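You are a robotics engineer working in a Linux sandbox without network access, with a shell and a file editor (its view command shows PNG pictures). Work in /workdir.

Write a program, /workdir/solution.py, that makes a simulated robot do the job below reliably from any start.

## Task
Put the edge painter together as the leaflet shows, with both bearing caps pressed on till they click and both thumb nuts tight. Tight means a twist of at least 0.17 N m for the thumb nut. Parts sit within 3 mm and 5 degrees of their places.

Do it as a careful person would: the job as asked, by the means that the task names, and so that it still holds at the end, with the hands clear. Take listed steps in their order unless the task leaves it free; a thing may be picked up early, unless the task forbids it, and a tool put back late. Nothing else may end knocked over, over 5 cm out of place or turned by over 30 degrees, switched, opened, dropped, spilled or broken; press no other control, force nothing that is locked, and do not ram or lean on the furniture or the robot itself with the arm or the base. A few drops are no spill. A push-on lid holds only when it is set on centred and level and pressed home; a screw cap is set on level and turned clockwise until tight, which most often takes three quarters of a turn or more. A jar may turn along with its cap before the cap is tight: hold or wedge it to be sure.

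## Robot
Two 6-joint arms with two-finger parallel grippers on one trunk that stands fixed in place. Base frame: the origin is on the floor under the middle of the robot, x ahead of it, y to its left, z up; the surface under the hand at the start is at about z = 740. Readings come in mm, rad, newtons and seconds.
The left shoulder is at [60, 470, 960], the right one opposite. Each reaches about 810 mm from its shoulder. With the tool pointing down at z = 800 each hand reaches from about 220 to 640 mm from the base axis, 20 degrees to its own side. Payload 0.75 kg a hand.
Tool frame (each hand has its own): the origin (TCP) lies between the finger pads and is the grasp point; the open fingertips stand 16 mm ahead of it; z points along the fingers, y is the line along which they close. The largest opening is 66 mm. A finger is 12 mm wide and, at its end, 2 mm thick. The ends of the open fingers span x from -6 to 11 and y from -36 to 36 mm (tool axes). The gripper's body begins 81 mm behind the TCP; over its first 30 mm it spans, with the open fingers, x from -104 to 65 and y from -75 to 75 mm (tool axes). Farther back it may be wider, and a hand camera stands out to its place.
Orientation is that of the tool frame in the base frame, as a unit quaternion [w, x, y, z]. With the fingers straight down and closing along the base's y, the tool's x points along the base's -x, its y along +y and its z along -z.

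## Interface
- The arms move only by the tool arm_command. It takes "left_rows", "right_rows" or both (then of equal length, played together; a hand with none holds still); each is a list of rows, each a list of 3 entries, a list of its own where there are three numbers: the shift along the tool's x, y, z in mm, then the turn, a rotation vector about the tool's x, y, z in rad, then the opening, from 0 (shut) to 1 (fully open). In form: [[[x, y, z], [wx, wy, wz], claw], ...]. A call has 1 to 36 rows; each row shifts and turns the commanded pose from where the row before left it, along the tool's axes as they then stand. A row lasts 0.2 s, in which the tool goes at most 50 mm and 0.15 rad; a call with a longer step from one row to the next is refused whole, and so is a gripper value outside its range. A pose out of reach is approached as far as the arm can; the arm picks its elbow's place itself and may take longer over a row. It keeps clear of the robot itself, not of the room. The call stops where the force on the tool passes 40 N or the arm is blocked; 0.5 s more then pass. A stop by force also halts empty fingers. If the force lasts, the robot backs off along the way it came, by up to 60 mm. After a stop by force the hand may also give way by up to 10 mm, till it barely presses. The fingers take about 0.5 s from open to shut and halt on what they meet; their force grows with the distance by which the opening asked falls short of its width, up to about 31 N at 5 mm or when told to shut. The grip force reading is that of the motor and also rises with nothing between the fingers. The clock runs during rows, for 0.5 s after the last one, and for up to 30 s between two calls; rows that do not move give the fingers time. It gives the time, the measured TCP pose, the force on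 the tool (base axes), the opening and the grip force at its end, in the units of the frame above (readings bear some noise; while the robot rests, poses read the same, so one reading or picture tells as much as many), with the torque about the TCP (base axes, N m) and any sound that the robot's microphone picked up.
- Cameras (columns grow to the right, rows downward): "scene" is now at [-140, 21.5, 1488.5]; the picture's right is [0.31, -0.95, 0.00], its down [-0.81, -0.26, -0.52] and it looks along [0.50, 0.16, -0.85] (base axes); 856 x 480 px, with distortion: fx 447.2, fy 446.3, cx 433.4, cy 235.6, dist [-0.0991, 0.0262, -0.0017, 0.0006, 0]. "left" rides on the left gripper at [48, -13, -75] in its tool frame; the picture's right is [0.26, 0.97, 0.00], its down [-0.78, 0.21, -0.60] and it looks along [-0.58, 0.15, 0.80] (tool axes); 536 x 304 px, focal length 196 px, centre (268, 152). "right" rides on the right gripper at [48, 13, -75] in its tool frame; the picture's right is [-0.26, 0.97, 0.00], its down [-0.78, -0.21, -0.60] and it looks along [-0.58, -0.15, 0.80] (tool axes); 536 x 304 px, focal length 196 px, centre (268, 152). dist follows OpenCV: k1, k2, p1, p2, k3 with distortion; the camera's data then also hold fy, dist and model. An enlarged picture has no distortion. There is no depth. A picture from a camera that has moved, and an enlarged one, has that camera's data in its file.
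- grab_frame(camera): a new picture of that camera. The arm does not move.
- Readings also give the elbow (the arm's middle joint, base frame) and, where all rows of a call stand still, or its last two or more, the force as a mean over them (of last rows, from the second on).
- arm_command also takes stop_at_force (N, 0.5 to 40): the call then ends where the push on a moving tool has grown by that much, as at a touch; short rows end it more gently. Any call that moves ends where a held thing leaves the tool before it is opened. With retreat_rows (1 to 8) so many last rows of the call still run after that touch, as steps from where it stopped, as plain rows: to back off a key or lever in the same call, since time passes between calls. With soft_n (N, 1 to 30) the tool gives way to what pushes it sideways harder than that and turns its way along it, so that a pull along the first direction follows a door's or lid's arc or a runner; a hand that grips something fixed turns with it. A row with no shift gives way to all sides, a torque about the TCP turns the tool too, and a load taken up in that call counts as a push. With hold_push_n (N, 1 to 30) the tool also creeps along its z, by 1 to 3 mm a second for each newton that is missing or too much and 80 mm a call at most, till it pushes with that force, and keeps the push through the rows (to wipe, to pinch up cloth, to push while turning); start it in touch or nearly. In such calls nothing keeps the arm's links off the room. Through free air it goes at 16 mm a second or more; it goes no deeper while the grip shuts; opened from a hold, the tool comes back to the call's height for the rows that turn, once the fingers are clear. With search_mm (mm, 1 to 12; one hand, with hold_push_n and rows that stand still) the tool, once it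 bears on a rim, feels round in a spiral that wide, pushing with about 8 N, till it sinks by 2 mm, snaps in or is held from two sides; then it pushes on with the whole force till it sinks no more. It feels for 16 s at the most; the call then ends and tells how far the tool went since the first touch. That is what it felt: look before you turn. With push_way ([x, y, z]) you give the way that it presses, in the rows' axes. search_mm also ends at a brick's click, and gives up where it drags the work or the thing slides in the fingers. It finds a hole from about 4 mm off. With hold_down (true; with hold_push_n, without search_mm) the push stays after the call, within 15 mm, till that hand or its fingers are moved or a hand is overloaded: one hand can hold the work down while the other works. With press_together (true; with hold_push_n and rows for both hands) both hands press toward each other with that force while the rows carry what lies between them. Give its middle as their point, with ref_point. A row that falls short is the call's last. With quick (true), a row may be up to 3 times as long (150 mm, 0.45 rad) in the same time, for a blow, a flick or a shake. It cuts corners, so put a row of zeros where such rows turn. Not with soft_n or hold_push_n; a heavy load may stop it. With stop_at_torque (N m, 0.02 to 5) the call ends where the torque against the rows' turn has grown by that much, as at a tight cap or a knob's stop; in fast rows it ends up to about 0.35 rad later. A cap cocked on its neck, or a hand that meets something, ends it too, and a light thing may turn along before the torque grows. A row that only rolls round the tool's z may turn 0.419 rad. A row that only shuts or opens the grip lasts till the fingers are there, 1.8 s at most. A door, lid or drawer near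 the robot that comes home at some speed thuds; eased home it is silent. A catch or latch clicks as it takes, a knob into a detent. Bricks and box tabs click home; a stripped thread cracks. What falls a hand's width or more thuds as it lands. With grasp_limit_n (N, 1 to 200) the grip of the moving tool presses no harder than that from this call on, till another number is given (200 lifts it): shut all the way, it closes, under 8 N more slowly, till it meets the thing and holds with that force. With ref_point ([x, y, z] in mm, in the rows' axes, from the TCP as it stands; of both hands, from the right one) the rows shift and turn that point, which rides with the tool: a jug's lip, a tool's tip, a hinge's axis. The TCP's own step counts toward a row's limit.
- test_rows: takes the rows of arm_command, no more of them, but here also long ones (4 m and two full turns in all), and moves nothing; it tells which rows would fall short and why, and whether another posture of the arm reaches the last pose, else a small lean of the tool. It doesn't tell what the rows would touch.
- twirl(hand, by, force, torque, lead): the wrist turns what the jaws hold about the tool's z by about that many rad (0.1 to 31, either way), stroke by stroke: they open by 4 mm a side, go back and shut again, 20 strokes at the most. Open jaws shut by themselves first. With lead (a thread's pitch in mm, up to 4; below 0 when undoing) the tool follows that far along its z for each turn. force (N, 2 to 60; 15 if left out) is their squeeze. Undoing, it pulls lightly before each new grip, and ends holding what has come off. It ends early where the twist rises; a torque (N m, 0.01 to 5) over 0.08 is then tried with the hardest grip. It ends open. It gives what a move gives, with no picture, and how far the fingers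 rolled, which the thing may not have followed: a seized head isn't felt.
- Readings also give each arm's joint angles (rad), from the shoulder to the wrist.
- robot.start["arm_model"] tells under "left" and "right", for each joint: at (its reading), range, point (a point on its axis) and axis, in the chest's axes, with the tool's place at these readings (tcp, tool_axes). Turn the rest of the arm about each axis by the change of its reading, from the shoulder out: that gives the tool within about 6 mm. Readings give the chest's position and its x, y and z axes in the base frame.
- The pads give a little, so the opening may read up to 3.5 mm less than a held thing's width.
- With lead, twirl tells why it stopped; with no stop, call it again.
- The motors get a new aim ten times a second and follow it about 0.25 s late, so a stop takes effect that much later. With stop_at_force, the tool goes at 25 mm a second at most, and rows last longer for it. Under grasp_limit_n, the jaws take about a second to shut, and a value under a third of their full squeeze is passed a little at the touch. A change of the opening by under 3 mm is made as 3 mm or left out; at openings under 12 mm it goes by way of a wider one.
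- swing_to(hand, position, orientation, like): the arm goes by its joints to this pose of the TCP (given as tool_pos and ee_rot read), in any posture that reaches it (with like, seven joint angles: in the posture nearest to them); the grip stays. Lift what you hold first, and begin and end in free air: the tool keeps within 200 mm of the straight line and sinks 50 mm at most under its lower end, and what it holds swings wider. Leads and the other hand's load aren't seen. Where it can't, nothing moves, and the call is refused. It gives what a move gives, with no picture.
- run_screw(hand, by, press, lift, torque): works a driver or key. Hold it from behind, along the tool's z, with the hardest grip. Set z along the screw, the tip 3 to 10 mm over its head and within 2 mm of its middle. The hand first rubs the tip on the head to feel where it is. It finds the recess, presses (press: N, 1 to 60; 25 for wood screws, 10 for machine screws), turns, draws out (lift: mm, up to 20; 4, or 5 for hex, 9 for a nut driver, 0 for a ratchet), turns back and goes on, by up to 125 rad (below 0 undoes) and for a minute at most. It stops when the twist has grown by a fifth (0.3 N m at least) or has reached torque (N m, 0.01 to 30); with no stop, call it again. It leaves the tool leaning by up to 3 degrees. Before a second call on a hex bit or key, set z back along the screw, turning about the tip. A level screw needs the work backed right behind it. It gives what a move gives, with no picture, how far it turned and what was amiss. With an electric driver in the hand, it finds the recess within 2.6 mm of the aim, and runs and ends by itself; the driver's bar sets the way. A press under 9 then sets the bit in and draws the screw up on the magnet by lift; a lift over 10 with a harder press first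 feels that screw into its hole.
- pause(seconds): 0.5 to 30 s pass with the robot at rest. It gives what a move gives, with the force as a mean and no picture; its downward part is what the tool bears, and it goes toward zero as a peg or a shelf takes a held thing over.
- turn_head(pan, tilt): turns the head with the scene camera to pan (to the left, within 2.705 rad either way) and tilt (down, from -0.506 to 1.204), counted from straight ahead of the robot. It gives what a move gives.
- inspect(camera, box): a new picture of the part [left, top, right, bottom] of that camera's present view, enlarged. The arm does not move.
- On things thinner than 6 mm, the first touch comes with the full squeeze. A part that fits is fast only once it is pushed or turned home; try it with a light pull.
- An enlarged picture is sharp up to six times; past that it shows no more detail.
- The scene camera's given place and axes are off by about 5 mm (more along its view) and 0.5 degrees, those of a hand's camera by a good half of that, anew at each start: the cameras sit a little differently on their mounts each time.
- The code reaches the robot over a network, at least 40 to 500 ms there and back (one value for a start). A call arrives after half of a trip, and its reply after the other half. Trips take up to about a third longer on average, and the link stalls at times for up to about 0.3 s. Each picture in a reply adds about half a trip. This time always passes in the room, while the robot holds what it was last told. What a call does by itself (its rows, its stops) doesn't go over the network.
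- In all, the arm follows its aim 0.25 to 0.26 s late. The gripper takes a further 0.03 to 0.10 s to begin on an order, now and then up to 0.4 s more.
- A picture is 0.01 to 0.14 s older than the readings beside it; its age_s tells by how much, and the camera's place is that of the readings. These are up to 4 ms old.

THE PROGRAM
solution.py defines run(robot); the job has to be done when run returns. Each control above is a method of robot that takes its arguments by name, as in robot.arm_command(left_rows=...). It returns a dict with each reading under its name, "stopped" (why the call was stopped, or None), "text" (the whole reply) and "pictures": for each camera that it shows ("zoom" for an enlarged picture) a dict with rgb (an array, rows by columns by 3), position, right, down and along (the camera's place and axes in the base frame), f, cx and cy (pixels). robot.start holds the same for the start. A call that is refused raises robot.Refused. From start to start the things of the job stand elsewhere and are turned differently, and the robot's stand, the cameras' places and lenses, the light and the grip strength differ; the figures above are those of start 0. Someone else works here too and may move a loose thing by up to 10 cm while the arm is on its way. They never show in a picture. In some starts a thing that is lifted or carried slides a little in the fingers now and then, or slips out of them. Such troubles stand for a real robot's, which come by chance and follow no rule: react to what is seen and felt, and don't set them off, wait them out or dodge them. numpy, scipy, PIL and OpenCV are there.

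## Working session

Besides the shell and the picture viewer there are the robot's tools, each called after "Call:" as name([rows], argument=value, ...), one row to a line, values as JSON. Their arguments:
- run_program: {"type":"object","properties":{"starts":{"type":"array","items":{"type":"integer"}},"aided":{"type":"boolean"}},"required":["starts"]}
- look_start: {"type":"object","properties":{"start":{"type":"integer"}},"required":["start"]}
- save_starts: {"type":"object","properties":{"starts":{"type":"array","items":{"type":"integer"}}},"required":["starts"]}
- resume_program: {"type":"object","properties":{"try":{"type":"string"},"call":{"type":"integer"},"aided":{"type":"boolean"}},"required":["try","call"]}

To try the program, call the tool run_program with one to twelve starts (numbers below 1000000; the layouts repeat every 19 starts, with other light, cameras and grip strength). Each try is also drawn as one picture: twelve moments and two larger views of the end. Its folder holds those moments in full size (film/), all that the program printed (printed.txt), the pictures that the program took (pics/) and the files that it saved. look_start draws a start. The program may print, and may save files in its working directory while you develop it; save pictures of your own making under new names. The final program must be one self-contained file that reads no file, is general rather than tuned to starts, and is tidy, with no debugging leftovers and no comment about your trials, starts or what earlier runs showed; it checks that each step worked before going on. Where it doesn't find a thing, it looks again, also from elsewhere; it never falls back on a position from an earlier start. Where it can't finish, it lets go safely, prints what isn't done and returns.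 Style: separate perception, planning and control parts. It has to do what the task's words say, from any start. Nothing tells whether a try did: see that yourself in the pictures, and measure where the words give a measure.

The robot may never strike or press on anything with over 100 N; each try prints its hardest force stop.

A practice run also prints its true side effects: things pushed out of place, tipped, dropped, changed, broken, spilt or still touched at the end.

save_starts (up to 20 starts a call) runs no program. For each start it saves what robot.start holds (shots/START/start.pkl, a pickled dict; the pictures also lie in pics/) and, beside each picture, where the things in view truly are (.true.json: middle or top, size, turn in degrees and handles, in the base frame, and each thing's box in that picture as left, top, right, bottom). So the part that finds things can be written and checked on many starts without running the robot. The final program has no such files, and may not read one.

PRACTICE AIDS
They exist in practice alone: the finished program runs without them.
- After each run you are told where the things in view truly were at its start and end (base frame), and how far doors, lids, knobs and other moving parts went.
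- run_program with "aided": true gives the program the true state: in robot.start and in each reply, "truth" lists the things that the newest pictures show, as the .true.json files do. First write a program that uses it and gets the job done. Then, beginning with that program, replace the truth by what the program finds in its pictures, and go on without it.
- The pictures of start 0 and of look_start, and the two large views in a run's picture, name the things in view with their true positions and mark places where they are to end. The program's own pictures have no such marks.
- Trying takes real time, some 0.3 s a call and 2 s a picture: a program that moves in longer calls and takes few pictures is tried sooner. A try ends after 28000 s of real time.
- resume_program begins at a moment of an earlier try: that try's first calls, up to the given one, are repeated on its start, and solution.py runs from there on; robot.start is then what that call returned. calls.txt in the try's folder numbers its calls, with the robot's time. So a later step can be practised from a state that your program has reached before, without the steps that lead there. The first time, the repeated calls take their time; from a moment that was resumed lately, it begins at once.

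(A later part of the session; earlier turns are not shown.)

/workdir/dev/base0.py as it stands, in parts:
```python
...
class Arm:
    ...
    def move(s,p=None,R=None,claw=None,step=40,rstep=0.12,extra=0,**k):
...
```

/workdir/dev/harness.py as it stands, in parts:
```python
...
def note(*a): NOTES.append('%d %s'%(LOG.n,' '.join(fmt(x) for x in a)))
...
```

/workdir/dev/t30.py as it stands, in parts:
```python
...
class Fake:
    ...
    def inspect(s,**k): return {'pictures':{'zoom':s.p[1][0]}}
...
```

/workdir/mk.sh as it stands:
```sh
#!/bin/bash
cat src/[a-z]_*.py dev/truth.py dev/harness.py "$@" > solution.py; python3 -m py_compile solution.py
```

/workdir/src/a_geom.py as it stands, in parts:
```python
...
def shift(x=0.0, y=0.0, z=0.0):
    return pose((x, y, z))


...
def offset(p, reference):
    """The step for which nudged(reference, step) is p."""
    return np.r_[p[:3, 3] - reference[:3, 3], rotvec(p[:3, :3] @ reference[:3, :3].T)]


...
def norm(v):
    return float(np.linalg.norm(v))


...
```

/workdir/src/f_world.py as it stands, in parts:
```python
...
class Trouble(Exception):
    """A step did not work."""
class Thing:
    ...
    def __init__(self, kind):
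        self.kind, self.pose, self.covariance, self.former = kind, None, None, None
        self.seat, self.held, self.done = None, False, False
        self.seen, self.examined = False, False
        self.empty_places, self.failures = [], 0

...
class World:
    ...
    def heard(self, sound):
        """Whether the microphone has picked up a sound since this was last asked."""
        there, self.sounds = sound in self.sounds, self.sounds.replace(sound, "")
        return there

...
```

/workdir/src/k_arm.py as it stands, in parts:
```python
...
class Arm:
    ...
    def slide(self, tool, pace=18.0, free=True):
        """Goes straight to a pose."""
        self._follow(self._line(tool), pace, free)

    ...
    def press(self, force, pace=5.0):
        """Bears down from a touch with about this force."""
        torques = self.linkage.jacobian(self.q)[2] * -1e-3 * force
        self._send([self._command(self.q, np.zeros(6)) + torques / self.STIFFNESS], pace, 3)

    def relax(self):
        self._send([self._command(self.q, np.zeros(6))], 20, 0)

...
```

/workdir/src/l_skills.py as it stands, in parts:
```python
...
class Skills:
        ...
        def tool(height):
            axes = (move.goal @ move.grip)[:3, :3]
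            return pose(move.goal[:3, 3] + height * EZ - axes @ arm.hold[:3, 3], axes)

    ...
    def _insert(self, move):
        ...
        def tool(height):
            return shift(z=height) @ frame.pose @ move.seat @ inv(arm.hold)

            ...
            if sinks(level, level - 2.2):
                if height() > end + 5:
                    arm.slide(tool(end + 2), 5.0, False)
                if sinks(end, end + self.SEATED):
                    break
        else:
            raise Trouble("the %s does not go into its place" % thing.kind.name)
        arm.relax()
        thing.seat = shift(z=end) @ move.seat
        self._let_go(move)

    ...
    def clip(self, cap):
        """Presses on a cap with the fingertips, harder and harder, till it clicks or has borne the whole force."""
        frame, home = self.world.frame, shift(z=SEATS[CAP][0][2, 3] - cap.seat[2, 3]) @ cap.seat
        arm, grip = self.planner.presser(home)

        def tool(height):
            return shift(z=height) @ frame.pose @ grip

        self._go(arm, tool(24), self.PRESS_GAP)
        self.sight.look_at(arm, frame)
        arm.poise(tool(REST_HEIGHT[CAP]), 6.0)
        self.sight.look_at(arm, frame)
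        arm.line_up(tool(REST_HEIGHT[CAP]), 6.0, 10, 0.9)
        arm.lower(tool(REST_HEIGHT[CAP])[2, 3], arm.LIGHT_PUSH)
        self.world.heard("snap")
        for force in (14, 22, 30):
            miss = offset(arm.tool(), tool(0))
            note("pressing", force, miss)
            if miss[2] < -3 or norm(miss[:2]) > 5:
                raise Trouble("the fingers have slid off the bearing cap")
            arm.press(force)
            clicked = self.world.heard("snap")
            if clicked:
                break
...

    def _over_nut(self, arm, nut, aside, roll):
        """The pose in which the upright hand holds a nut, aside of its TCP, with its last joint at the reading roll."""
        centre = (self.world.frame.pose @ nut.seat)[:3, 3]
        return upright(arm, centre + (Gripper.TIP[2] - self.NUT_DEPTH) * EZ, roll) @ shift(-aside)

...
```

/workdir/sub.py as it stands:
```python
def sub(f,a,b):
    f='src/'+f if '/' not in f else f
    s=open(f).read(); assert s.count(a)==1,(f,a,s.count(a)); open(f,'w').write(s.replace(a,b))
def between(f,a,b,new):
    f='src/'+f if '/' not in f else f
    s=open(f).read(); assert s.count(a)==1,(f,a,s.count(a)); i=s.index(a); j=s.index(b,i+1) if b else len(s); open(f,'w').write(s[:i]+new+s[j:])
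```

```bash
cd /workdir && python3 - <<'E'
from sub import *
import inspect,sub as S
print(inspect.getsource(S))
E
cat src/h_sight.py
```

```text
def sub(f,a,b):
    f='src/'+f if '/' not in f else f
    s=open(f).read(); assert s.count(a)==1,(f,a,s.count(a)); open(f,'w').write(s.replace(a,b))
def between(f,a,b,new):
    f='src/'+f if '/' not in f else f
    s=open(f).read(); assert s.count(a)==1,(f,a,s.count(a)); i=s.index(a); j=s.index(b,i+1) if b else len(s); open(f,'w').write(s[:i]+new+s[j:])



def zoom_box(picture, points, most):
    """A box of the picture's own proportions round points that are given in the camera's axes."""
    pixels = picture.project(points).clip(0, picture.size)
    low, high = pixels.min(0), pixels.max(0)
    size = picture.size * np.clip(((high - low) / picture.size).max(), 1 / most, 0.6)
    corner = ((low + high - size) / 2).clip(0, picture.size - size)
    return [int(v) for v in (*corner, *(corner + size))]


class Sight:
    """Takes pictures and keeps the world up to date. Each look through a hand's camera also corrects that arm's calibration."""
    FOUND, GOOD, SURE, CLEAR = 0.45, 0.6, 0.64, 0.75

    def __init__(self, robot, world):
        self.robot, self.world = robot, world
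        self.scene_camera = None
        self.pictures, self.camera, self.bodies = None, None, None

    def _whole(self, camera):
        return Picture(self.robot.grab_frame(camera=camera)["pictures"][camera])

    def _enlarged(self, camera, whole, points):
        zoom = Picture(self.robot.inspect(camera=camera, box=zoom_box(whole, points, 4))["pictures"]["zoom"])
        zoom.drift = inv(whole.camera) @ zoom.camera
        return zoom

    def _find_mat(self, whole, plate):
        """Finds the mat, and with it the scene camera's true pose."""
        camera = Body(None, whole.camera, spread((5, 5, 7), 0.5, whole.camera))
        loose = spread((12, 12, 0.1), (0.05, 0.05, 1.5))
        outline = Body(MAT_OUTLINE, find_mat(whole), loose)
        fit([whole], camera, [outline, plate], (4.0, 2.5, 1.5))
        zoom = self._enlarged("scene", whole, apply(inv(camera.pose) @ outline.pose, corners((-200, -370, 0), (200, 330, 30))))
        mat = Body(MAT, outline.pose, loose)
        fit([whole, zoom], camera, [mat, plate], (3.0, 1.8, 1.1))
        note("mat", mat.pose[:2, 3], mat.support)
        if mat.support < self.FOUND:
            raise Trouble("the mat is not to be seen")
        self.world.mat, self.scene_camera = mat.pose, camera.pose
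        return zoom

    def survey(self):
        """Looks over the workplace with the scene camera: checks the things that are known, and seeks the lost ones."""
        world, whole, plate = self.world, self._whole("scene"), Body(PLATE, np.eye(4), shown=False)
        if world.mat is None:
            zoom = self._find_mat(whole, plate)
        else:
            zoom = self._enlarged("scene", whole, apply(inv(self.scene_camera) @ world.mat, corners((-200, -370, 0), (200, 330, 30))))
        standing = world.standing()
        camera = Body(None, self.scene_camera, spread(1, 0.1))
        bodies = [Body(shape, thing.pose, thing.covariance + spread((1, 1, 0), (0, 0, 1))) for thing, shape in standing]
        fit([zoom], camera, [Body(MAT, world.mat), plate] + bodies, (3.0, 1.8, 1.1))
        for (thing, _), body in zip(standing, bodies):
            if body.count >= 25 and body.support < 0.5:
                note("survey misses", thing.kind.name, body.support, body.count)
                thing.lose()
        self._seek(zoom, Body(None, camera.pose), [plate], True)

    def _seek(self, picture, camera, hiders, wary):
        """Seeks the lost things in a picture; if wary, not where a closer look has found nothing."""
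        world = self.world
        lost = world.lost()
        if not lost:
            return
        finder = Finder(picture, camera, world.mat, hiders + [Body(shape, thing.pose) for thing, shape in world.standing()])
        for thing in lost:
            if thing is world.cradle and world.roller in lost:
                place = finder.take(FULL_CRADLE)
                if place is not None:
                    thing.put(place, 2, 3)
                    world.roller.put(place @ IN_CRADLE, 2, 3)
            if thing is world.frame:
                self._seek_frame(finder)
            elif thing.pose is None:
                place = finder.take(thing.kind, thing.empty_places if wary else (), world.frame.pose if thing.failures else None)
                if place is not None:
                    thing.put(place, 2, 4)
            thing.examined = thing.pose is not None and thing.kind is not CAP and thing.pose[2, 2] > 0.9
            note("found", thing.kind.name, thing.pose is not None and thing.pose[:3, 3], thing.pose is not None and thing.pose[2, :3])

    def _seek_frame(self, finder):
        """Seeks the frame with all that is seated on it. Of its two ends, that one is taken which has turned less."""
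        frame = self.world.frame
        colours = [thing.kind.colour for thing in self.world.things if thing is frame or thing.seat is not None]
        headings = FRAME.twins[:1] if len(colours) > 1 else FRAME.twins
        place = finder.take(Kind(FRAME.name, self.world.assembly(), colours, FRAME.rests, twins=headings))
        if place is not None:
            frame.put(place @ FRAME.twins[int(frame.former is not None and place[:3, 0] @ frame.former[:3, 0] < 0)], 2, 4)

    def seek_nearby(self):
        """Seeks the lost things in the last look."""
        for picture in self.pictures[::-1]:
            self._seek(picture, Body(self.camera.shape, self.camera.pose), [], False)

    def _shoot(self, arm, focus):
        """A whole picture and an enlarged one of the focus, points in the tool's axes."""
        whole = self._whole(arm.hand)
        arm.note_camera(whole.camera)
        return [whole, self._enlarged(arm.hand, whole, apply(inv(arm.mount), focus))]

    def find_mount(self, arm):
        """Refines the camera's place on the hand from the edges of the fingers."""
        pictures = self._shoot(arm, corners((-5, -arm.gap / 2 - 6, -5), (12, arm.gap / 2 + 6, 20)))
        camera, fingers = Body(None, arm.mount, arm.mount_covariance), Body(Shape(1.5), np.eye(4))
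        fingers.shape.samples = Gripper.shape(arm.gap).samples
        wide_fit(pictures, camera, [fingers], camera, 1000)
        note("mount", arm.hand, fingers.support, offset(camera.pose, arm.given_mount))
        if fingers.support > self.FOUND:
            arm.mount, arm.mount_covariance = camera.pose, camera.covariance

    @staticmethod
    def _hand(arm, loaded):
        hand = Shape(1).join(Gripper.shape(arm.gap), inv(arm.mount), False)
        return hand.join(arm.load.kind.shape, inv(arm.mount) @ arm.hold, False) if loaded else hand

    def look(self, arm, focus, unsure=None):
        """Looks at the focus, points in the room, and tells each standing thing whether it was seen.

        A seated thing that is unsure has no say in where the frame stands.
        """
        world, pictures = self.world, self._shoot(arm, apply(inv(arm.tool()), focus))
        standing, hand = world.standing(unsure), self._hand(arm, arm.load is not None)
        for doubt in (0, 1, 4):
            arm.calibration.doubt(doubt)
            camera = Body(hand, *arm.calibration.camera(arm.q, arm.mount))
            self.bodies = {thing: Body(shape, thing.pose, thing.covariance) for thing, shape in standing}
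            if unsure:
                self.bodies[unsure] = Body(unsure.kind.shape, world.frame.pose @ unsure.seat, shown=False)
            bodies = [Body(MAT, world.mat), *self.bodies.values()]
            if doubt or np.trace(camera.covariance[:3, :3]) > 3.0 ** 2:
                wide_fit(pictures, camera, bodies, camera)
            else:
                fit(pictures[:1], camera, bodies, (4.0, 2.5, 1.6))
                fit(pictures, camera, bodies, (3.0, 1.8, 1.1))
            quality = max(camera.support, bodies[0].support * (bodies[0].count > 120))
            if quality > self.GOOD:
                break
        self.pictures, self.camera = pictures, camera
        if quality < self.FOUND or camera.count < 60:
            raise Trouble("the %s camera's view makes no sense" % arm.hand)
        arm.calibration.learn(arm.q, arm.mount, camera)
        for thing, body in self.bodies.items():
            self._adopt(thing, body)

    def _adopt(self, thing, body):
        thing.seen = body.count >= 20 and body.support > self.FOUND
        if thing.seen:
            thing.pose, thing.covariance = body.pose, body.covariance + spread((0.2, 0.2, 0.03), (0.03, 0.03, 0.15))

    def _others(self, thing):
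        return [Body(body.shape, body.pose, shown=False) for other, body in self.bodies.items() if other is not thing]

    def _measure(self, thing, body, camera, wider, widest):
        """Fits a body to the last look, first finely and then with wider spreads. A wider fit has to be clearly better."""
        pictures, others = self.pictures[::-1], self._others(thing)
        near, far = Body(body.shape, body.pose, wider), Body(body.shape, body.pose, widest)
        fit(pictures, camera, [body] + others, (1.5, 1.1))
        fit(pictures, camera, [near] + others, (3.0, 1.8, 1.1))
        best = near if near.support > body.support + 0.05 else body
        if best.support < self.SURE:
            wide_fit(pictures, camera, [far] + others, far, 4000)
        note("   measured", body.support, near.support, far.support)
        return far if far.support > max(best.support + 0.08, self.SURE) else best

    def look_at(self, arm, thing):
        """Looks at a standing thing, also if it has shifted a little. If it is not there, it is lost."""
        self.look(arm, thing.kind.box(thing.pose, 8))
        self.confirm(thing)

    def confirm(self, thing):
        """Makes sure that the last look showed a standing thing, and seeks it nearby if its edges were not clear."""
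        body = self.bodies[thing]
        if body.support < self.CLEAR:
            other = self._measure(thing, Body(body.shape, body.prior, np.linalg.inv(body.information)), Body(self.camera.shape, self.camera.pose),
                                  spread((2, 2, 0.1), (0.1, 0.1, 4)), spread((7, 7, 0.1), (0.1, 0.1, 10)))
            if other.support > body.support + 0.04:
                note("sought", thing.kind.name, offset(other.pose, body.pose), body.support, other.support, other.count)
                body = self.bodies[thing] = other
                self._adopt(thing, body)
        if body.support < 0.5 or not thing.seen:
            thing.empty_places.append(thing.pose[:3, 3])
            thing.lose()
            raise Trouble("the %s is not where it was" % thing.kind.name)

    def watch_load(self, arm, lifted=True):
        """Looks at the thing in the hand and at what is round it, and measures how it is held."""
        thing = arm.load
        self.look(arm, thing.kind.box(arm.tool() @ arm.hold, 12))
        tool = self.camera.pose @ inv(arm.mount)
        spreads = ([spread(0.15, 0.4), spread((1.0, 0.4, 1.0), (1.0, 2.0, 1.0), tool), spread((4, 1, 4), (3, 8, 3), tool)] if lifted else
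                   [spread((1, 1, 0.12), 0.7), spread((1.5, 1.5, 0.2), 1.0), spread((3, 3, 1.5), 2.5)])
        body = Body(thing.kind.shape, tool @ arm.hold, spreads[0])
        body = self._measure(thing, body, Body(self._hand(arm, False), self.camera.pose), *spreads[1:])
        note("hold", thing.kind.name, offset(inv(tool) @ body.pose, arm.hold), body.support, body.count)
        if body.support < self.FOUND:
            raise Trouble("it is not to be seen how the %s is held" % thing.kind.name)
        arm.hold = inv(tool) @ body.pose

    def seat_error(self, arm, thing):
        """Looks at a thing that should be on its seat. Gives its measured pose on the frame, or None if it isn't seen."""
        frame = self.world.frame
        self.look(arm, thing.kind.box(frame.pose @ thing.seat, 10), thing)
        self.confirm(frame)
        body = Body(thing.kind.shape, frame.pose @ thing.seat, spread(0.8, 1.5))
        body = self._measure(thing, body, Body(self.camera.shape, self.camera.pose), spread(1.5, 2.5), spread(5, 10))
        note("seated", thing.kind.name, offset(inv(frame.pose) @ body.pose, thing.seat), body.support, body.count)
        return inv(frame.pose) @ body.pose if body.support > 0.55 and body.count >= 20 else None

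    def rest_of(self, arm, thing):
        """Looks closely at a thing to tell on which side it lies."""
        self.look(arm, thing.kind.box(thing.pose, 14))
        finder = Finder(self.pictures[1], Body(self.camera.shape, self.camera.pose), self.world.mat, self._others(thing))
        foot = np.r_[thing.pose[:2, 3], apply(thing.pose, thing.kind.shape.skin)[:, 2].min()]
        body, score = max(finder.fits(thing.kind, foot), key=lambda pair: pair[1], default=(None, 0))
        note("rest", thing.kind.name, score, body and body.pose[2, :3])
        if score > 0.55:
            self._adopt(thing, body)
            self.bodies[thing] = body
        self.confirm(thing)

    def hole_shade(self, place):
        """How bright the holes of a cap at this pose are against their face in the last look; None if that is not in view."""
        zoom = self.pictures[1]
        view = inv(self.camera.pose @ zoom.drift) @ place
        if -unit(inv(view)[:3, 3])[2] < 0.35:
            return None
        patch = grid((-1.2, -1.2), (1.2, 1.2), 0.4).reshape(-1, 3)
        light = [zoom.sample(zoom.rgb, zoom.project(apply(view, patch + (x, 0, -6)))[None]).mean() + 3 for x in (-9, 9, -3, 3)]
        note("holes", np.array(light), -unit(inv(view)[:3, 3])[2], max(light[:2]) / min(light[2:]))
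        return max(light[:2]) / min(light[2:])
```

```bash
cd /workdir && python3 - <<'E'
from sub import *
sub('f_world.py','self.seat, self.held, self.done = None, False, False','self.seat, self.held, self.clicked, self.done = None, False, False, False')
sub('l_skills.py','thing.seat = shift(z=end) @ move.seat\n','thing.seat, thing.clicked = shift(z=end) @ move.seat, False\n')
sub('l_skills.py','"""Presses on a cap with the fingertips, harder and harder, till it clicks or has borne the whole force."""','"""Presses on a cap with the fingertips, harder and harder, till it clicks. One that has clicked before gets the whole force."""')
between('l_skills.py','        self.world.heard("snap")\n        for force','    def _over_nut','''        cap.clicked |= self.world.heard("snap")
        for force in (14, 22, 30):
            miss = offset(arm.tool(), tool(0))
            note("pressing", force, miss, cap.clicked)
            if miss[2] < -3 or norm(miss[:2]) > 5:
                raise Trouble("the fingers have slid off the bearing cap")
            arm.press(force)
            if self.world.heard("snap"):
                cap.seat, cap.clicked = home, True
                break
        note("pressed", cap.clicked, offset(arm.tool(), tool(0)))
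        arm.relax()
        arm.slide(arm.tool() @ shift(z=-35))
        if not cap.clicked:
            raise Trouble("the bearing cap does not click")

''')
E
./mk.sh
```

```text
(no output)
```

Call:
run_program(starts=[46,47,48,49,50,51,52,53,54,55,56,57], aided=true)

```text
start 46: the program ran to its end; ended at 1298 s after 874 calls; force stops 3, the hardest at 44 N; side effects: none; picture: runs/035_start46/film.png
truly, at the start (base frame, mm): edge painter frame middle [405.0, 63.0, 772.0], turned -91.0 degrees; paint trough middle [509.0, -13.0, 751.0], turned -63.0 degrees; paint roller middle [288.0, 198.0, 764.0], turned -83.0 degrees; paint wiper middle [294.0, 82.0, 751.0], turned -66.0 degrees; guide deck middle [454.0, -170.0, 748.0], turned -60.0 degrees; bearing cap middle [390.0, 252.0, 745.0], turned -116.0 degrees; bearing cap middle [499.0, 230.0, 745.0], turned -40.0 degrees; thumb nut middle [232.0, 31.0, 747.0], turned 162.0 degrees; thumb nut middle [236.0, -206.0, 747.0], turned 51.0 degrees; roller cradle middle [288.0, 197.0, 754.0], turned -83.0 degrees; case lid middle [390.0, -350.0, 767.0], turned 0.0 degrees; oval turn lock middle [395.0, 395.0, 749.0], turned -90.0 degrees; knurled handle nut middle [320.0, 410.0, 748.0], turned -90.0 degrees; knurled handle nut middle [265.0, 410.0, 748.0], turned -90.0 degrees; edge painter leaflet middle [684.0, 82.0, 873.0], turned -88.0 degrees; name card frame middle [480.0, 400.0, 744.0], turned -90.0 degrees
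truly, at the end (base frame, mm): edge painter frame middle [386.0, 56.0, 772.0], turned -110.0 degrees; paint trough middle [385.0, 56.0, 763.0], turned -110.0 degrees; paint roller middle [386.0, 56.0, 779.0], turned 70.0 degrees; guide deck middle [385.0, 55.0, 798.0], turned -110.0 degrees; bearing cap middle [408.0, 48.0, 792.0], turned 70.0 degrees; bearing cap middle [363.0, 64.0, 793.0], turned -110.0 degrees; thumb nut middle [380.0, 124.0, 800.0], turned -113.0 degrees; thumb nut middle [391.0, -12.0, 800.0], turned 102.0 degrees; rivet cap middle [320.0, 471.0, 745.0], turned -90.0 degrees; knurled handle nut middle [320.0, 410.0, 748.0], turned -90.0 degrees; rivet cap middle [320.0, 523.0, 745.0], turned -90.0 degrees; strap keeper middle [385.0, 475.0, 744.0], turned -90.0 degrees; rivet cap middle [265.0, 471.0, 745.0], turned -90.0 degrees; long divider middle [336.0, -590.0, 762.0], turned -90.0 degrees; short divider middle [304.0, -590.0, 762.0], turned -90.0 degrees; case lid middle [390.0, -350.0, 767.0], turned 0.0 degrees
Trouble: stopped in row 5 (left hand): the force on the tool passed its limit at 44 N (the readings are from after the stop); the commanded pose is now the measured one
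Trouble: stopped in row 6 (left hand): the force on the tool passed its limit at 41 N (the readings are from after the stop); the commanded pose is now the measured one
Trouble: stopped in row 6 (left hand): the force on the tool passed its limit at 42 N (the readings are from after the stop); the commanded pose is now the measured one
Trouble: the bearing cap slipped out of the fingers
The edge painter is put together.
calls 874 clock 1298 real 870

start 47: the program ran to its end; ended at 985 s after 792 calls; force stops 1, the hardest at 41 N; side effects: none; picture: runs/035_start47/film.png
truly, at the start (base frame, mm): edge painter frame middle [530.0, 20.0, 772.0], turned -90.0 degrees; paint trough middle [611.0, 77.0, 751.0], turned -88.0 degrees; paint roller middle [560.0, 167.0, 764.0], turned -61.0 degrees; paint wiper middle [630.0, -89.0, 751.0], turned 17.0 degrees; guide deck middle [490.0, -169.0, 748.0], turned 96.0 degrees; bearing cap middle [343.0, -108.0, 745.0], turned 18.0 degrees; bearing cap middle [335.0, -200.0, 745.0], turned 106.0 degrees; thumb nut middle [354.0, -1.0, 747.0], turned 53.0 degrees; thumb nut middle [427.0, 73.0, 747.0], turned -30.0 degrees; knurled handle nut middle [365.0, 360.0, 748.0], turned -90.0 degrees; roller cradle middle [560.0, 167.0, 754.0], turned -61.0 degrees; knurled handle nut middle [420.0, 360.0, 748.0], turned -90.0 degrees; oval turn lock middle [495.0, 345.0, 749.0], turned -90.0 degrees; case lid middle [490.0, -400.0, 767.0], turned 0.0 degrees; rivet cap middle [365.0, 421.0, 745.0], turned -90.0 degrees; rivet cap middle [420.0, 421.0, 745.0], turned -90.0 degrees
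truly, at the end (base frame, mm): edge painter frame middle [412.0, 103.0, 772.0], turned -150.0 degrees; paint trough middle [412.0, 103.0, 763.0], turned -150.0 degrees; paint roller middle [412.0, 104.0, 779.0], turned -150.0 degrees; paint wiper middle [389.0, 90.0, 775.0], turned 30.0 degrees; guide deck middle [412.0, 102.0, 798.0], turned 30.0 degrees; bearing cap middle [400.0, 124.0, 793.0], turned 30.0 degrees; bearing cap middle [424.0, 83.0, 793.0], turned -150.0 degrees; thumb nut middle [354.0, -1.0, 747.0], turned 53.0 degrees; thumb nut middle [451.0, 159.0, 800.0], turned 174.0 degrees; rivet cap middle [365.0, 473.0, 745.0], turned -90.0 degrees; rivet cap middle [365.0, 525.0, 745.0], turned -90.0 degrees; rivet cap middle [365.0, 421.0, 745.0], turned -90.0 degrees; rivet cap middle [420.0, 473.0, 745.0], turned -90.0 degrees; rivet cap middle [420.0, 525.0, 745.0], turned -90.0 degrees; rivet cap middle [420.0, 421.0, 745.0], turned -90.0 degrees; knurled handle nut middle [365.0, 360.0, 748.0], turned -90.0 degrees
Trouble: the trough is not where it was
Trouble: stopped in row 6 (left hand): the force on the tool passed its limit at 41 N (the readings are from after the stop); the commanded pose is now the measured one
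Trouble: the thumb nut slipped out of the fingers
Trouble: the thumb nut does not sit in its place
Trouble: the thumb nut does not sit in its place
Trouble: the thumb nut does not sit in its place
Trouble: the thumb nut does not sit in its place
Trouble: the thumb nut does not sit in its place
Trouble: the thumb nut does not sit in its place
Trouble: the thumb nut does not sit in its place
Giving up: too much went wrong with the thumb nut
Not done: thumb nut, thumb nut
calls 792 clock 986 real 684

start 48: the program ran to its end; ended at 1118 s after 860 calls; force stops 0; side effects: none; picture: runs/035_start48/film.png
truly, at the start (base frame, mm): edge painter frame middle [515.0, 9.0, 772.0], turned 16.0 degrees; paint trough middle [443.0, 175.0, 751.0], turned -28.0 degrees; paint roller middle [289.0, 130.0, 764.0], turned -98.0 degrees; paint wiper middle [312.0, -109.0, 751.0], turned 130.0 degrees; guide deck middle [477.0, -131.0, 748.0], turned -15.0 degrees; bearing cap middle [331.0, 55.0, 745.0], turned -32.0 degrees; bearing cap middle [282.0, -189.0, 745.0], turned -32.0 degrees; thumb nut middle [504.0, -243.0, 747.0], turned 131.0 degrees; thumb nut middle [373.0, -34.0, 747.0], turned -72.0 degrees; case lid middle [440.0, -400.0, 767.0], turned 0.0 degrees; roller cradle middle [289.0, 130.0, 754.0], turned -98.0 degrees; knurled handle nut middle [315.0, 360.0, 748.0], turned -90.0 degrees; knurled handle nut middle [370.0, 360.0, 748.0], turned -90.0 degrees; oval turn lock middle [445.0, 345.0, 749.0], turned -90.0 degrees; rivet cap middle [315.0, 421.0, 745.0], turned -90.0 degrees; rivet cap middle [370.0, 421.0, 745.0], turned -90.0 degrees
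truly, at the end (base frame, mm): edge painter frame middle [440.0, 104.0, 772.0], turned 22.0 degrees; paint trough middle [440.0, 104.0, 763.0], turned -159.0 degrees; paint roller middle [440.0, 105.0, 779.0], turned -158.0 degrees; paint wiper middle [415.0, 95.0, 775.0], turned 22.0 degrees; guide deck middle [439.0, 105.0, 798.0], turned 22.0 degrees; bearing cap middle [431.0, 126.0, 792.0], turned -158.0 degrees; bearing cap middle [448.0, 82.0, 793.0], turned -158.0 degrees; thumb nut middle [393.0, 55.0, 800.0], turned 77.0 degrees; thumb nut middle [487.0, 153.0, 800.0], turned -104.0 degrees; rivet cap middle [315.0, 473.0, 745.0], turned -90.0 degrees; rivet cap middle [370.0, 473.0, 745.0], turned -90.0 degrees; rivet cap middle [315.0, 421.0, 745.0], turned -90.0 degrees; rivet cap middle [315.0, 525.0, 745.0], turned -90.0 degrees; rivet cap middle [370.0, 421.0, 745.0], turned -90.0 degrees; rivet cap middle [370.0, 525.0, 745.0], turned -90.0 degrees; case lid middle [440.0, -400.0, 767.0], turned 0.0 degrees
Trouble: the wiper is not where it was
The edge painter is put together.
calls 860 clock 1118 real 795

start 49: the program ran to its end; ended at 1283 s after 851 calls; force stops 0; side effects: none; picture: runs/035_start49/film.png
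truly, at the start (base frame, mm): edge painter frame middle [549.0, 158.0, 772.0], turned -81.0 degrees; paint trough middle [573.0, 302.0, 751.0], turned 65.0 degrees; paint roller middle [432.0, 162.0, 764.0], turned -96.0 degrees; paint wiper middle [559.0, 25.0, 751.0], turned 176.0 degrees; guide deck middle [401.0, -48.0, 748.0], turned 4.0 degrees; bearing cap middle [415.0, 84.0, 745.0], turned -115.0 degrees; bearing cap middle [334.0, 251.0, 745.0], turned -141.0 degrees; thumb nut middle [493.0, -177.0, 747.0], turned -160.0 degrees; thumb nut middle [333.0, -130.0, 747.0], turned 44.0 degrees; roller cradle middle [432.0, 162.0, 754.0], turned -96.0 degrees; oval turn lock middle [445.0, 395.0, 749.0], turned -90.0 degrees; knurled handle nut middle [370.0, 410.0, 748.0], turned -90.0 degrees; knurled handle nut middle [315.0, 410.0, 748.0], turned -90.0 degrees; name card frame middle [530.0, 400.0, 744.0], turned -90.0 degrees; rivet cap middle [370.0, 471.0, 745.0], turned -90.0 degrees; strap keeper middle [435.0, 475.0, 744.0], turned -90.0 degrees
truly, at the end (base frame, mm): edge painter frame middle [512.0, 237.0, 772.0], turned -30.0 degrees; paint trough middle [513.0, 237.0, 763.0], turned 150.0 degrees; paint roller middle [512.0, 236.0, 779.0], turned -30.0 degrees; paint wiper middle [490.0, 250.0, 775.0], turned -30.0 degrees; guide deck middle [513.0, 237.0, 798.0], turned -30.0 degrees; bearing cap middle [501.0, 216.0, 792.0], turned 151.0 degrees; bearing cap middle [524.0, 257.0, 792.0], turned 150.0 degrees; thumb nut middle [580.0, 230.0, 800.0], turned -34.0 degrees; thumb nut middle [445.0, 243.0, 800.0], turned 138.0 degrees; rivet cap middle [315.0, 471.0, 745.0], turned -90.0 degrees; rivet cap middle [370.0, 471.0, 745.0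], turned -90.0 degrees; knurled handle nut middle [315.0, 410.0, 748.0], turned -90.0 degrees; rivet cap middle [315.0, 523.0, 745.0], turned -90.0 degrees; knurled handle nut middle [370.0, 410.0, 748.0], turned -90.0 degrees; rivet cap middle [370.0, 523.0, 745.0], turned -90.0 degrees; short divider middle [322.0, -590.0, 762.0], turned -90.0 degrees
The edge painter is put together.
calls 851 clock 1283 real 845

start 50: the program ran to its end; ended at 1063 s after 700 calls; force stops 0; side effects: none; picture: runs/035_start50/film.png
truly, at the start (base frame, mm): edge painter frame middle [399.0, 100.0, 772.0], turned -96.0 degrees; paint trough middle [512.0, 227.0, 751.0], turned 41.0 degrees; paint roller middle [282.0, 171.0, 764.0], turned -95.0 degrees; paint wiper middle [535.0, 336.0, 751.0], turned 10.0 degrees; guide deck middle [450.0, -185.0, 748.0], turned 158.0 degrees; bearing cap middle [485.0, 7.0, 745.0], turned 76.0 degrees; bearing cap middle [379.0, -13.0, 745.0], turned 14.0 degrees; thumb nut middle [295.0, -127.0, 747.0], turned 117.0 degrees; thumb nut middle [523.0, 73.0, 747.0], turned -128.0 degrees; roller cradle middle [282.0, 170.0, 754.0], turned -95.0 degrees; oval turn lock middle [395.0, 395.0, 749.0], turned -90.0 degrees; knurled handle nut middle [320.0, 410.0, 748.0], turned -90.0 degrees; knurled handle nut middle [265.0, 410.0, 748.0], turned -90.0 degrees; name card frame middle [480.0, 400.0, 744.0], turned -90.0 degrees; rivet cap middle [320.0, 471.0, 745.0], turned -90.0 degrees; strap keeper middle [385.0, 475.0, 744.0], turned -90.0 degrees
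truly, at the end (base frame, mm): edge painter frame middle [401.0, 101.0, 772.0], turned -98.0 degrees; paint trough middle [402.0, 101.0, 763.0], turned 82.0 degrees; paint roller middle [401.0, 101.0, 779.0], turned -98.0 degrees; guide deck middle [402.0, 102.0, 798.0], turned -98.0 degrees; bearing cap middle [378.0, 104.0, 792.0], turned 83.0 degrees; thumb nut middle [382.0, 166.0, 800.0], turned -139.0 degrees; thumb nut middle [420.0, 36.0, 800.0], turned -108.0 degrees; rivet cap middle [320.0, 471.0, 745.0], turned -90.0 degrees; knurled handle nut middle [320.0, 410.0, 748.0], turned -90.0 degrees; strap keeper middle [385.0, 475.0, 744.0], turned -90.0 degrees; rivet cap middle [320.0, 523.0, 745.0], turned -90.0 degrees; rivet cap middle [265.0, 471.0, 745.0], turned -90.0 degrees; long divider middle [336.0, -590.0, 762.0], turned -90.0 degrees; short divider middle [304.0, -590.0, 762.0], turned -90.0 degrees; knurled handle nut middle [265.0, 410.0, 748.0], turned -90.0 degrees; rivet cap middle [265.0, 523.0, 745.0], turned -90.0 degrees
Trouble: the deck is not where it was
The edge painter is put together.
calls 700 clock 1063 real 748

start 51: the program ran to its end; ended at 1125 s after 764 calls; force stops 0; side effects: none; picture: runs/035_start51/film.png
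truly, at the start (base frame, mm): edge painter frame middle [518.0, 57.0, 772.0], turned -174.0 degrees; paint trough middle [354.0, -5.0, 751.0], turned -143.0 degrees; paint roller middle [458.0, 185.0, 764.0], turned -111.0 degrees; paint wiper middle [459.0, 322.0, 751.0], turned -102.0 degrees; guide deck middle [550.0, -88.0, 748.0], turned -15.0 degrees; bearing cap middle [525.0, -213.0, 745.0], turned -82.0 degrees; bearing cap middle [360.0, 149.0, 745.0], turned -124.0 degrees; thumb nut middle [420.0, -64.0, 747.0], turned -161.0 degrees; thumb nut middle [382.0, -148.0, 747.0], turned 126.0 degrees; roller cradle middle [458.0, 184.0, 754.0], turned -111.0 degrees; knurled handle nut middle [370.0, 410.0, 748.0], turned -90.0 degrees; knurled handle nut middle [315.0, 410.0, 748.0], turned -90.0 degrees; oval turn lock middle [445.0, 395.0, 749.0], turned -90.0 degrees; case lid middle [440.0, -350.0, 767.0], turned 0.0 degrees; rivet cap middle [370.0, 471.0, 745.0], turned -90.0 degrees; rivet cap middle [315.0, 471.0, 745.0], turned -90.0 degrees
truly, at the end (base frame, mm): edge painter frame middle [367.0, 24.0, 772.0], turned -165.0 degrees; paint trough middle [367.0, 24.0, 763.0], turned -167.0 degrees; paint roller middle [367.0, 25.0, 779.0], turned -165.0 degrees; paint wiper middle [341.0, 19.0, 775.0], turned -167.0 degrees; guide deck middle [367.0, 25.0, 798.0], turned 15.0 degrees; bearing cap middle [361.0, 47.0, 792.0], turned -166.0 degrees; bearing cap middle [373.0, 1.0, 792.0], turned 14.0 degrees; thumb nut middle [314.0, -18.0, 800.0], turned -178.0 degrees; thumb nut middle [420.0, 67.0, 800.0], turned 99.0 degrees; rivet cap middle [315.0, 471.0, 745.0], turned -90.0 degrees; rivet cap middle [370.0, 471.0, 745.0], turned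 -90.0 degrees; knurled handle nut middle [315.0, 410.0, 748.0], turned -90.0 degrees; knurled handle nut middle [370.0, 410.0, 748.0], turned -90.0 degrees; rivet cap middle [315.0, 523.0, 745.0], turned -90.0 degrees; rivet cap middle [370.0, 523.0, 745.0], turned -90.0 degrees; short divider middle [322.0, -590.0, 762.0], turned -90.0 degrees
The edge painter is put together.
calls 764 clock 1125 real 762

start 52: the program ran to its end; ended at 1350 s after 811 calls; force stops 0; side effects: none; picture: runs/035_start52/film.png
truly, at the start (base frame, mm): edge painter frame middle [480.0, 20.0, 772.0], turned -90.0 degrees; paint trough middle [558.0, 152.0, 751.0], turned -86.0 degrees; paint roller middle [446.0, 174.0, 764.0], turned -87.0 degrees; paint wiper middle [555.0, 52.0, 751.0], turned 161.0 degrees; guide deck middle [481.0, -226.0, 748.0], turned -100.0 degrees; bearing cap middle [332.0, 37.0, 745.0], turned -55.0 degrees; bearing cap middle [347.0, -150.0, 745.0], turned -35.0 degrees; thumb nut middle [376.0, 35.0, 747.0], turned 68.0 degrees; thumb nut middle [369.0, -62.0, 747.0], turned -178.0 degrees; roller cradle middle [446.0, 174.0, 754.0], turned -87.0 degrees; case lid middle [440.0, -400.0, 767.0], turned 0.0 degrees; knurled handle nut middle [315.0, 360.0, 748.0], turned -90.0 degrees; knurled handle nut middle [370.0, 360.0, 748.0], turned -90.0 degrees; oval turn lock middle [445.0, 345.0, 749.0], turned -90.0 degrees; name card frame middle [530.0, 350.0, 744.0], turned -90.0 degrees; rivet cap middle [315.0, 421.0, 745.0], turned -90.0 degrees
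truly, at the end (base frame, mm): edge painter frame middle [338.0, 21.0, 772.0], turned -84.0 degrees; paint trough middle [338.0, 21.0, 763.0], turned -84.0 degrees; paint roller middle [337.0, 20.0, 779.0], turned 96.0 degrees; paint wiper middle [340.0, -5.0, 775.0], turned 96.0 degrees; guide deck middle [337.0, 21.0, 798.0], turned 96.0 degrees; bearing cap middle [314.0, 18.0, 792.0], turned 96.0 degrees; bearing cap middle [361.0, 23.0, 792.0], turned 96.0 degrees; thumb nut middle [303.0, 79.0, 800.0], turned 117.0 degrees; thumb nut middle [372.0, -38.0, 800.0], turned -107.0 degrees; rivet cap middle [315.0, 473.0, 745.0], turned -90.0 degrees; rivet cap middle [370.0, 473.0, 745.0], turned -90.0 degrees; rivet cap middle [315.0, 525.0, 745.0], turned -90.0 degrees; rivet cap middle [315.0, 421.0, 745.0], turned -90.0 degrees; rivet cap middle [370.0, 525.0, 745.0], turned -90.0 degrees; rivet cap middle [370.0, 421.0, 745.0], turned -90.0 degrees; case lid middle [440.0, -400.0, 767.0], turned 0.0 degrees
The edge painter is put together.
calls 811 clock 1350 real 865

start 53: the program ran to its end; ended at 1039 s after 733 calls; force stops 0; side effects: none; picture: runs/035_start53/film.png
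truly, at the start (base frame, mm): edge painter frame middle [469.0, 10.0, 772.0], turned 102.0 degrees; paint trough middle [613.0, 170.0, 751.0], turned -100.0 degrees; paint roller middle [404.0, 163.0, 764.0], turned -102.0 degrees; paint wiper middle [328.0, 80.0, 751.0], turned 110.0 degrees; guide deck middle [479.0, -154.0, 748.0], turned 6.0 degrees; bearing cap middle [610.0, 34.0, 745.0], turned 68.0 degrees; bearing cap middle [481.0, 230.0, 745.0], turned -42.0 degrees; thumb nut middle [366.0, -127.0, 747.0], turned -1.0 degrees; thumb nut middle [490.0, -251.0, 747.0], turned 25.0 degrees; roller cradle middle [404.0, 162.0, 754.0], turned -102.0 degrees; knurled handle nut middle [365.0, 360.0, 748.0], turned -90.0 degrees; knurled handle nut middle [420.0, 360.0, 748.0], turned -90.0 degrees; oval turn lock middle [495.0, 345.0, 749.0], turned -90.0 degrees; rivet cap middle [365.0, 421.0, 745.0], turned -90.0 degrees; rivet cap middle [420.0, 421.0, 745.0], turned -90.0 degrees; case lid middle [490.0, -400.0, 767.0], turned 0.0 degrees
truly, at the end (base frame, mm): edge painter frame middle [371.0, 26.0, 772.0], turned 95.0 degrees; paint trough middle [370.0, 27.0, 763.0], turned -85.0 degrees; paint roller middle [370.0, 27.0, 779.0], turned -85.0 degrees; guide deck middle [370.0, 26.0, 798.0], turned 95.0 degrees; bearing cap middle [347.0, 25.0, 792.0], turned 95.0 degrees; thumb nut middle [337.0, 86.0, 800.0], turned 79.0 degrees; thumb nut middle [404.0, -33.0, 800.0], turned 117.0 degrees; rivet cap middle [365.0, 473.0, 745.0], turned -90.0 degrees; rivet cap middle [365.0, 525.0, 745.0], turned -90.0 degrees; rivet cap middle [365.0, 421.0, 745.0], turned -90.0 degrees; rivet cap middle [420.0, 473.0, 745.0], turned -90.0 degrees; rivet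 cap middle [420.0, 525.0, 745.0], turned -90.0 degrees; rivet cap middle [420.0, 421.0, 745.0], turned -90.0 degrees; knurled handle nut middle [365.0, 360.0, 748.0], turned -90.0 degrees; case lid middle [490.0, -400.0, 767.0], turned 0.0 degrees; knurled handle nut middle [420.0, 360.0, 748.0], turned -90.0 degrees
Trouble: the bearing cap is not where it was
The edge painter is put together.
calls 733 clock 1039 real 739

start 54: the program ran to its end; ended at 1347 s after 774 calls; force stops 0; side effects: none; picture: runs/035_start54/film.png
truly, at the start (base frame, mm): edge painter frame middle [423.0, 136.0, 772.0], turned -87.0 degrees; paint trough middle [316.0, 179.0, 751.0], turned -20.0 degrees; paint roller middle [282.0, 273.0, 764.0], turned -65.0 degrees; paint wiper middle [474.0, 360.0, 751.0], turned 124.0 degrees; guide deck middle [518.0, -78.0, 748.0], turned -85.0 degrees; bearing cap middle [343.0, -10.0, 745.0], turned 152.0 degrees; bearing cap middle [400.0, -172.0, 745.0], turned -21.0 degrees; thumb nut middle [526.0, 88.0, 747.0], turned -46.0 degrees; thumb nut middle [372.0, -81.0, 747.0], turned -78.0 degrees; roller cradle middle [282.0, 273.0, 754.0], turned -65.0 degrees; case lid middle [390.0, -300.0, 767.0], turned 0.0 degrees; oval turn lock middle [395.0, 445.0, 749.0], turned -90.0 degrees; knurled handle nut middle [320.0, 460.0, 748.0], turned -90.0 degrees; knurled handle nut middle [265.0, 460.0, 748.0], turned -90.0 degrees; name card frame middle [480.0, 450.0, 744.0], turned -90.0 degrees; edge painter leaflet middle [714.0, 128.0, 873.0], turned -100.0 degrees
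truly, at the end (base frame, mm): edge painter frame middle [422.0, 133.0, 772.0], turned -94.0 degrees; paint trough middle [422.0, 134.0, 763.0], turned -94.0 degrees; paint roller middle [422.0, 133.0, 779.0], turned -94.0 degrees; paint wiper middle [423.0, 160.0, 775.0], turned 86.0 degrees; guide deck middle [422.0, 133.0, 798.0], turned -94.0 degrees; bearing cap middle [446.0, 132.0, 792.0], turned 86.0 degrees; bearing cap middle [399.0, 135.0, 792.0], turned 86.0 degrees; thumb nut middle [446.0, 70.0, 800.0], turned -36.0 degrees; thumb nut middle [398.0, 197.0, 800.0], turned -2.0 degrees; long divider middle [336.0, -540.0, 762.0], turned -90.0 degrees; short divider middle [304.0, -540.0, 762.0], turned -90.0 degrees; knurled handle nut middle [320.0, 460.0, 748.0], turned -90.0 degrees; short divider middle [272.0, -540.0, 762.0], turned -90.0 degrees; knurled handle nut middle [265.0, 460.0, 748.0], turned -90.0 degrees; rivet cap middle [320.0, 521.0, 745.0], turned -90.0 degrees; short divider middle [240.0, -540.0, 762.0], turned -90.0 degrees
Trouble: the thumb nut slipped out of the fingers
The edge painter is put together.
calls 774 clock 1346 real 816

start 55: the program ran to its end; ended at 29 s after 26 calls; force stops 0; side effects: none; picture: runs/035_start55/film.png
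truly, at the start (base frame, mm): edge painter frame middle [503.0, 55.0, 772.0], turned -79.0 degrees; paint trough middle [515.0, 365.0, 751.0], turned 2.0 degrees; paint roller middle [559.0, 236.0, 764.0], turned -123.0 degrees; paint wiper middle [450.0, 178.0, 751.0], turned 149.0 degrees; guide deck middle [573.0, -121.0, 748.0], turned 3.0 degrees; bearing cap middle [333.0, 245.0, 745.0], turned 66.0 degrees; bearing cap middle [344.0, -97.0, 745.0], turned -39.0 degrees; thumb nut middle [400.0, 160.0, 747.0], turned 32.0 degrees; thumb nut middle [464.0, -98.0, 747.0], turned 44.0 degrees; roller cradle middle [559.0, 236.0, 754.0], turned -123.0 degrees; case lid middle [490.0, -300.0, 767.0], turned 0.0 degrees; knurled handle nut middle [365.0, 460.0, 748.0], turned -90.0 degrees; knurled handle nut middle [420.0, 460.0, 748.0], turned -90.0 degrees; oval turn lock middle [495.0, 445.0, 749.0], turned -90.0 degrees; rivet cap middle [365.0, 521.0, 745.0], turned -90.0 degrees; rivet cap middle [420.0, 521.0, 745.0], turned -90.0 degrees
truly, at the end (base frame, mm): edge painter frame middle [503.0, 55.0, 772.0], turned -79.0 degrees; paint trough middle [515.0, 365.0, 751.0], turned 2.0 degrees; paint roller middle [559.0, 236.0, 764.0], turned -123.0 degrees; paint wiper middle [450.0, 178.0, 751.0], turned 149.0 degrees; guide deck middle [573.0, -121.0, 748.0], turned 3.0 degrees; bearing cap middle [333.0, 245.0, 745.0], turned 66.0 degrees; bearing cap middle [344.0, -97.0, 745.0], turned -39.0 degrees; thumb nut middle [400.0, 160.0, 747.0], turned 32.0 degrees; thumb nut middle [464.0, -98.0, 747.0], turned 44.0 degrees; short divider middle [340.0, -540.0, 762.0], turned -90.0 degrees; short divider middle [372.0, -540.0, 762.0], turned -90.0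 degrees; knurled handle nut middle [365.0, 460.0, 748.0], turned -90.0 degrees; short divider middle [404.0, -540.0, 762.0], turned -90.0 degrees; rivet cap middle [365.0, 521.0, 745.0], turned -90.0 degrees; knurled handle nut middle [420.0, 460.0, 748.0], turned -90.0 degrees; long divider middle [436.0, -540.0, 762.0], turned -90.0 degrees
Trouble: the mat is not to be seen
Trouble: the mat is not to be seen
Trouble: the mat is not to be seen
Trouble: the mat is not to be seen
Trouble: the mat is not to be seen
Trouble: the mat is not to be seen
Trouble: the mat is not to be seen
Trouble: the mat is not to be seen
Giving up: too much went wrong with the frame
Not done: trough, wiper, roller, bearing cap, bearing cap, deck, thumb nut, thumb nut
calls 26 clock 28 real 40

start 56: the program ran to its end; ended at 756 s after 518 calls; force stops 1, the hardest at 41 N; side effects: none; picture: runs/035_start56/film.png
truly, at the start (base frame, mm): edge painter frame middle [480.0, 20.0, 772.0], turned -90.0 degrees; paint trough middle [565.0, 60.0, 751.0], turned 104.0 degrees; paint roller middle [371.0, 94.0, 764.0], turned -112.0 degrees; paint wiper middle [278.0, -224.0, 751.0], turned -5.0 degrees; guide deck middle [522.0, -214.0, 748.0], turned 80.0 degrees; bearing cap middle [332.0, 24.0, 745.0], turned -176.0 degrees; bearing cap middle [454.0, 195.0, 745.0], turned -85.0 degrees; thumb nut middle [521.0, 191.0, 747.0], turned -135.0 degrees; thumb nut middle [332.0, -133.0, 747.0], turned 69.0 degrees; roller cradle middle [371.0, 94.0, 754.0], turned -112.0 degrees; knurled handle nut middle [315.0, 360.0, 748.0], turned -90.0 degrees; knurled handle nut middle [370.0, 360.0, 748.0], turned -90.0 degrees; oval turn lock middle [445.0,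 345.0, 749.0], turned -90.0 degrees; rivet cap middle [315.0, 421.0, 745.0], turned -90.0 degrees; rivet cap middle [370.0, 421.0, 745.0], turned -90.0 degrees; name card frame middle [530.0, 350.0, 744.0], turned -90.0 degrees
truly, at the end (base frame, mm): edge painter frame middle [461.0, 172.0, 772.0], turned -79.0 degrees; paint trough middle [460.0, 172.0, 763.0], turned 101.0 degrees; paint roller middle [461.0, 172.0, 779.0], turned -79.0 degrees; paint wiper middle [455.0, 198.0, 775.0], turned 100.0 degrees; guide deck middle [617.0, -230.0, 748.0], turned 80.0 degrees; bearing cap middle [484.0, 176.0, 793.0], turned 101.0 degrees; bearing cap middle [438.0, 167.0, 792.0], turned 101.0 degrees; thumb nut middle [310.0, 150.0, 747.0], turned -135.0 degrees; thumb nut middle [332.0, -133.0, 747.0], turned 69.0 degrees; rivet cap middle [315.0, 473.0, 745.0], turned -90.0 degrees; rivet cap middle [370.0, 473.0, 745.0], turned -90.0 degrees; rivet cap middle [315.0, 421.0, 745.0], turned -90.0 degrees; rivet cap middle [315.0, 525.0, 745.0], turned -90.0 degrees; rivet cap middle [370.0, 421.0, 745.0], turned -90.0 degrees; rivet cap middle [370.0, 525.0, 745.0], turned -90.0 degrees; case lid middle [440.0, -400.0, 767.0], turned 0.0 degrees
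Trouble: stopped in row 7 (left hand): the force on the tool passed its limit at 41 N (the readings are from after the stop); the commanded pose is now the measured one
Trouble: the deck is not where it was
Trouble: there is no way to move the deck
Trouble: there is no way to move the deck
Trouble: there is no way to move the deck
Trouble: there is no way to move the deck
Trouble: there is no way to move the deck
Trouble: there is no way to move the deck
Trouble: there is no way to move the deck
Giving up: too much went wrong with the deck
Not done: deck, thumb nut, thumb nut
calls 518 clock 748 real 498

start 57: the program ran to its end; ended at 1146 s after 812 calls; force stops 0; side effects: none; picture: runs/035_start57/film.png
truly, at the start (base frame, mm): edge painter frame middle [414.0, 89.0, 772.0], turned -171.0 degrees; paint trough middle [440.0, 307.0, 751.0], turned 124.0 degrees; paint roller middle [354.0, 273.0, 764.0], turned -74.0 degrees; paint wiper middle [287.0, 116.0, 751.0], turned 105.0 degrees; guide deck middle [456.0, -90.0, 748.0], turned -3.0 degrees; bearing cap middle [444.0, -234.0, 745.0], turned 29.0 degrees; bearing cap middle [236.0, 118.0, 745.0], turned -75.0 degrees; thumb nut middle [507.0, -7.0, 747.0], turned -14.0 degrees; thumb nut middle [347.0, -186.0, 747.0], turned -154.0 degrees; roller cradle middle [354.0, 272.0, 754.0], turned -74.0 degrees; oval turn lock middle [395.0, 395.0, 749.0], turned -90.0 degrees; knurled handle nut middle [320.0, 410.0, 748.0], turned -90.0 degrees; knurled handle nut middle [265.0, 410.0, 748.0], turned -90.0 degrees; name card frame middle [480.0, 400.0, 744.0], turned -90.0 degrees; rivet cap middle [320.0, 471.0, 745.0], turned -90.0 degrees; strap keeper middle [385.0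, 475.0, 744.0], turned -90.0 degrees
truly, at the end (base frame, mm): edge painter frame middle [408.0, 93.0, 772.0], turned -168.0 degrees; paint trough middle [408.0, 93.0, 763.0], turned 11.0 degrees; paint roller middle [408.0, 93.0, 779.0], turned -168.0 degrees; paint wiper middle [382.0, 89.0, 775.0], turned 12.0 degrees; guide deck middle [407.0, 94.0, 798.0], turned 12.0 degrees; bearing cap middle [403.0, 116.0, 792.0], turned 12.0 degrees; bearing cap middle [413.0, 70.0, 792.0], turned 13.0 degrees; thumb nut middle [353.0, 53.0, 800.0], turned -11.0 degrees; thumb nut middle [462.0, 134.0, 800.0], turned -156.0 degrees; rivet cap middle [320.0, 471.0, 745.0], turned -90.0 degrees; strap keeper middle [385.0, 475.0, 744.0], turned -90.0 degrees; rivet cap middle [320.0, 523.0, 745.0], turned -90.0 degrees; knurled handle nut middle [320.0, 410.0, 748.0], turned -90.0 degrees; rivet cap middle [265.0, 471.0, 745.0], turned -90.0 degrees; long divider middle [336.0, -590.0, 762.0], turned -90.0 degrees; short divider middle [304.0, -590.0, 762.0], turned -90.0 degrees
Trouble: the trough is not where it was
Trouble: the roller slipped out of the fingers
The edge painter is put together.
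calls 812 clock 1146 real 816
```

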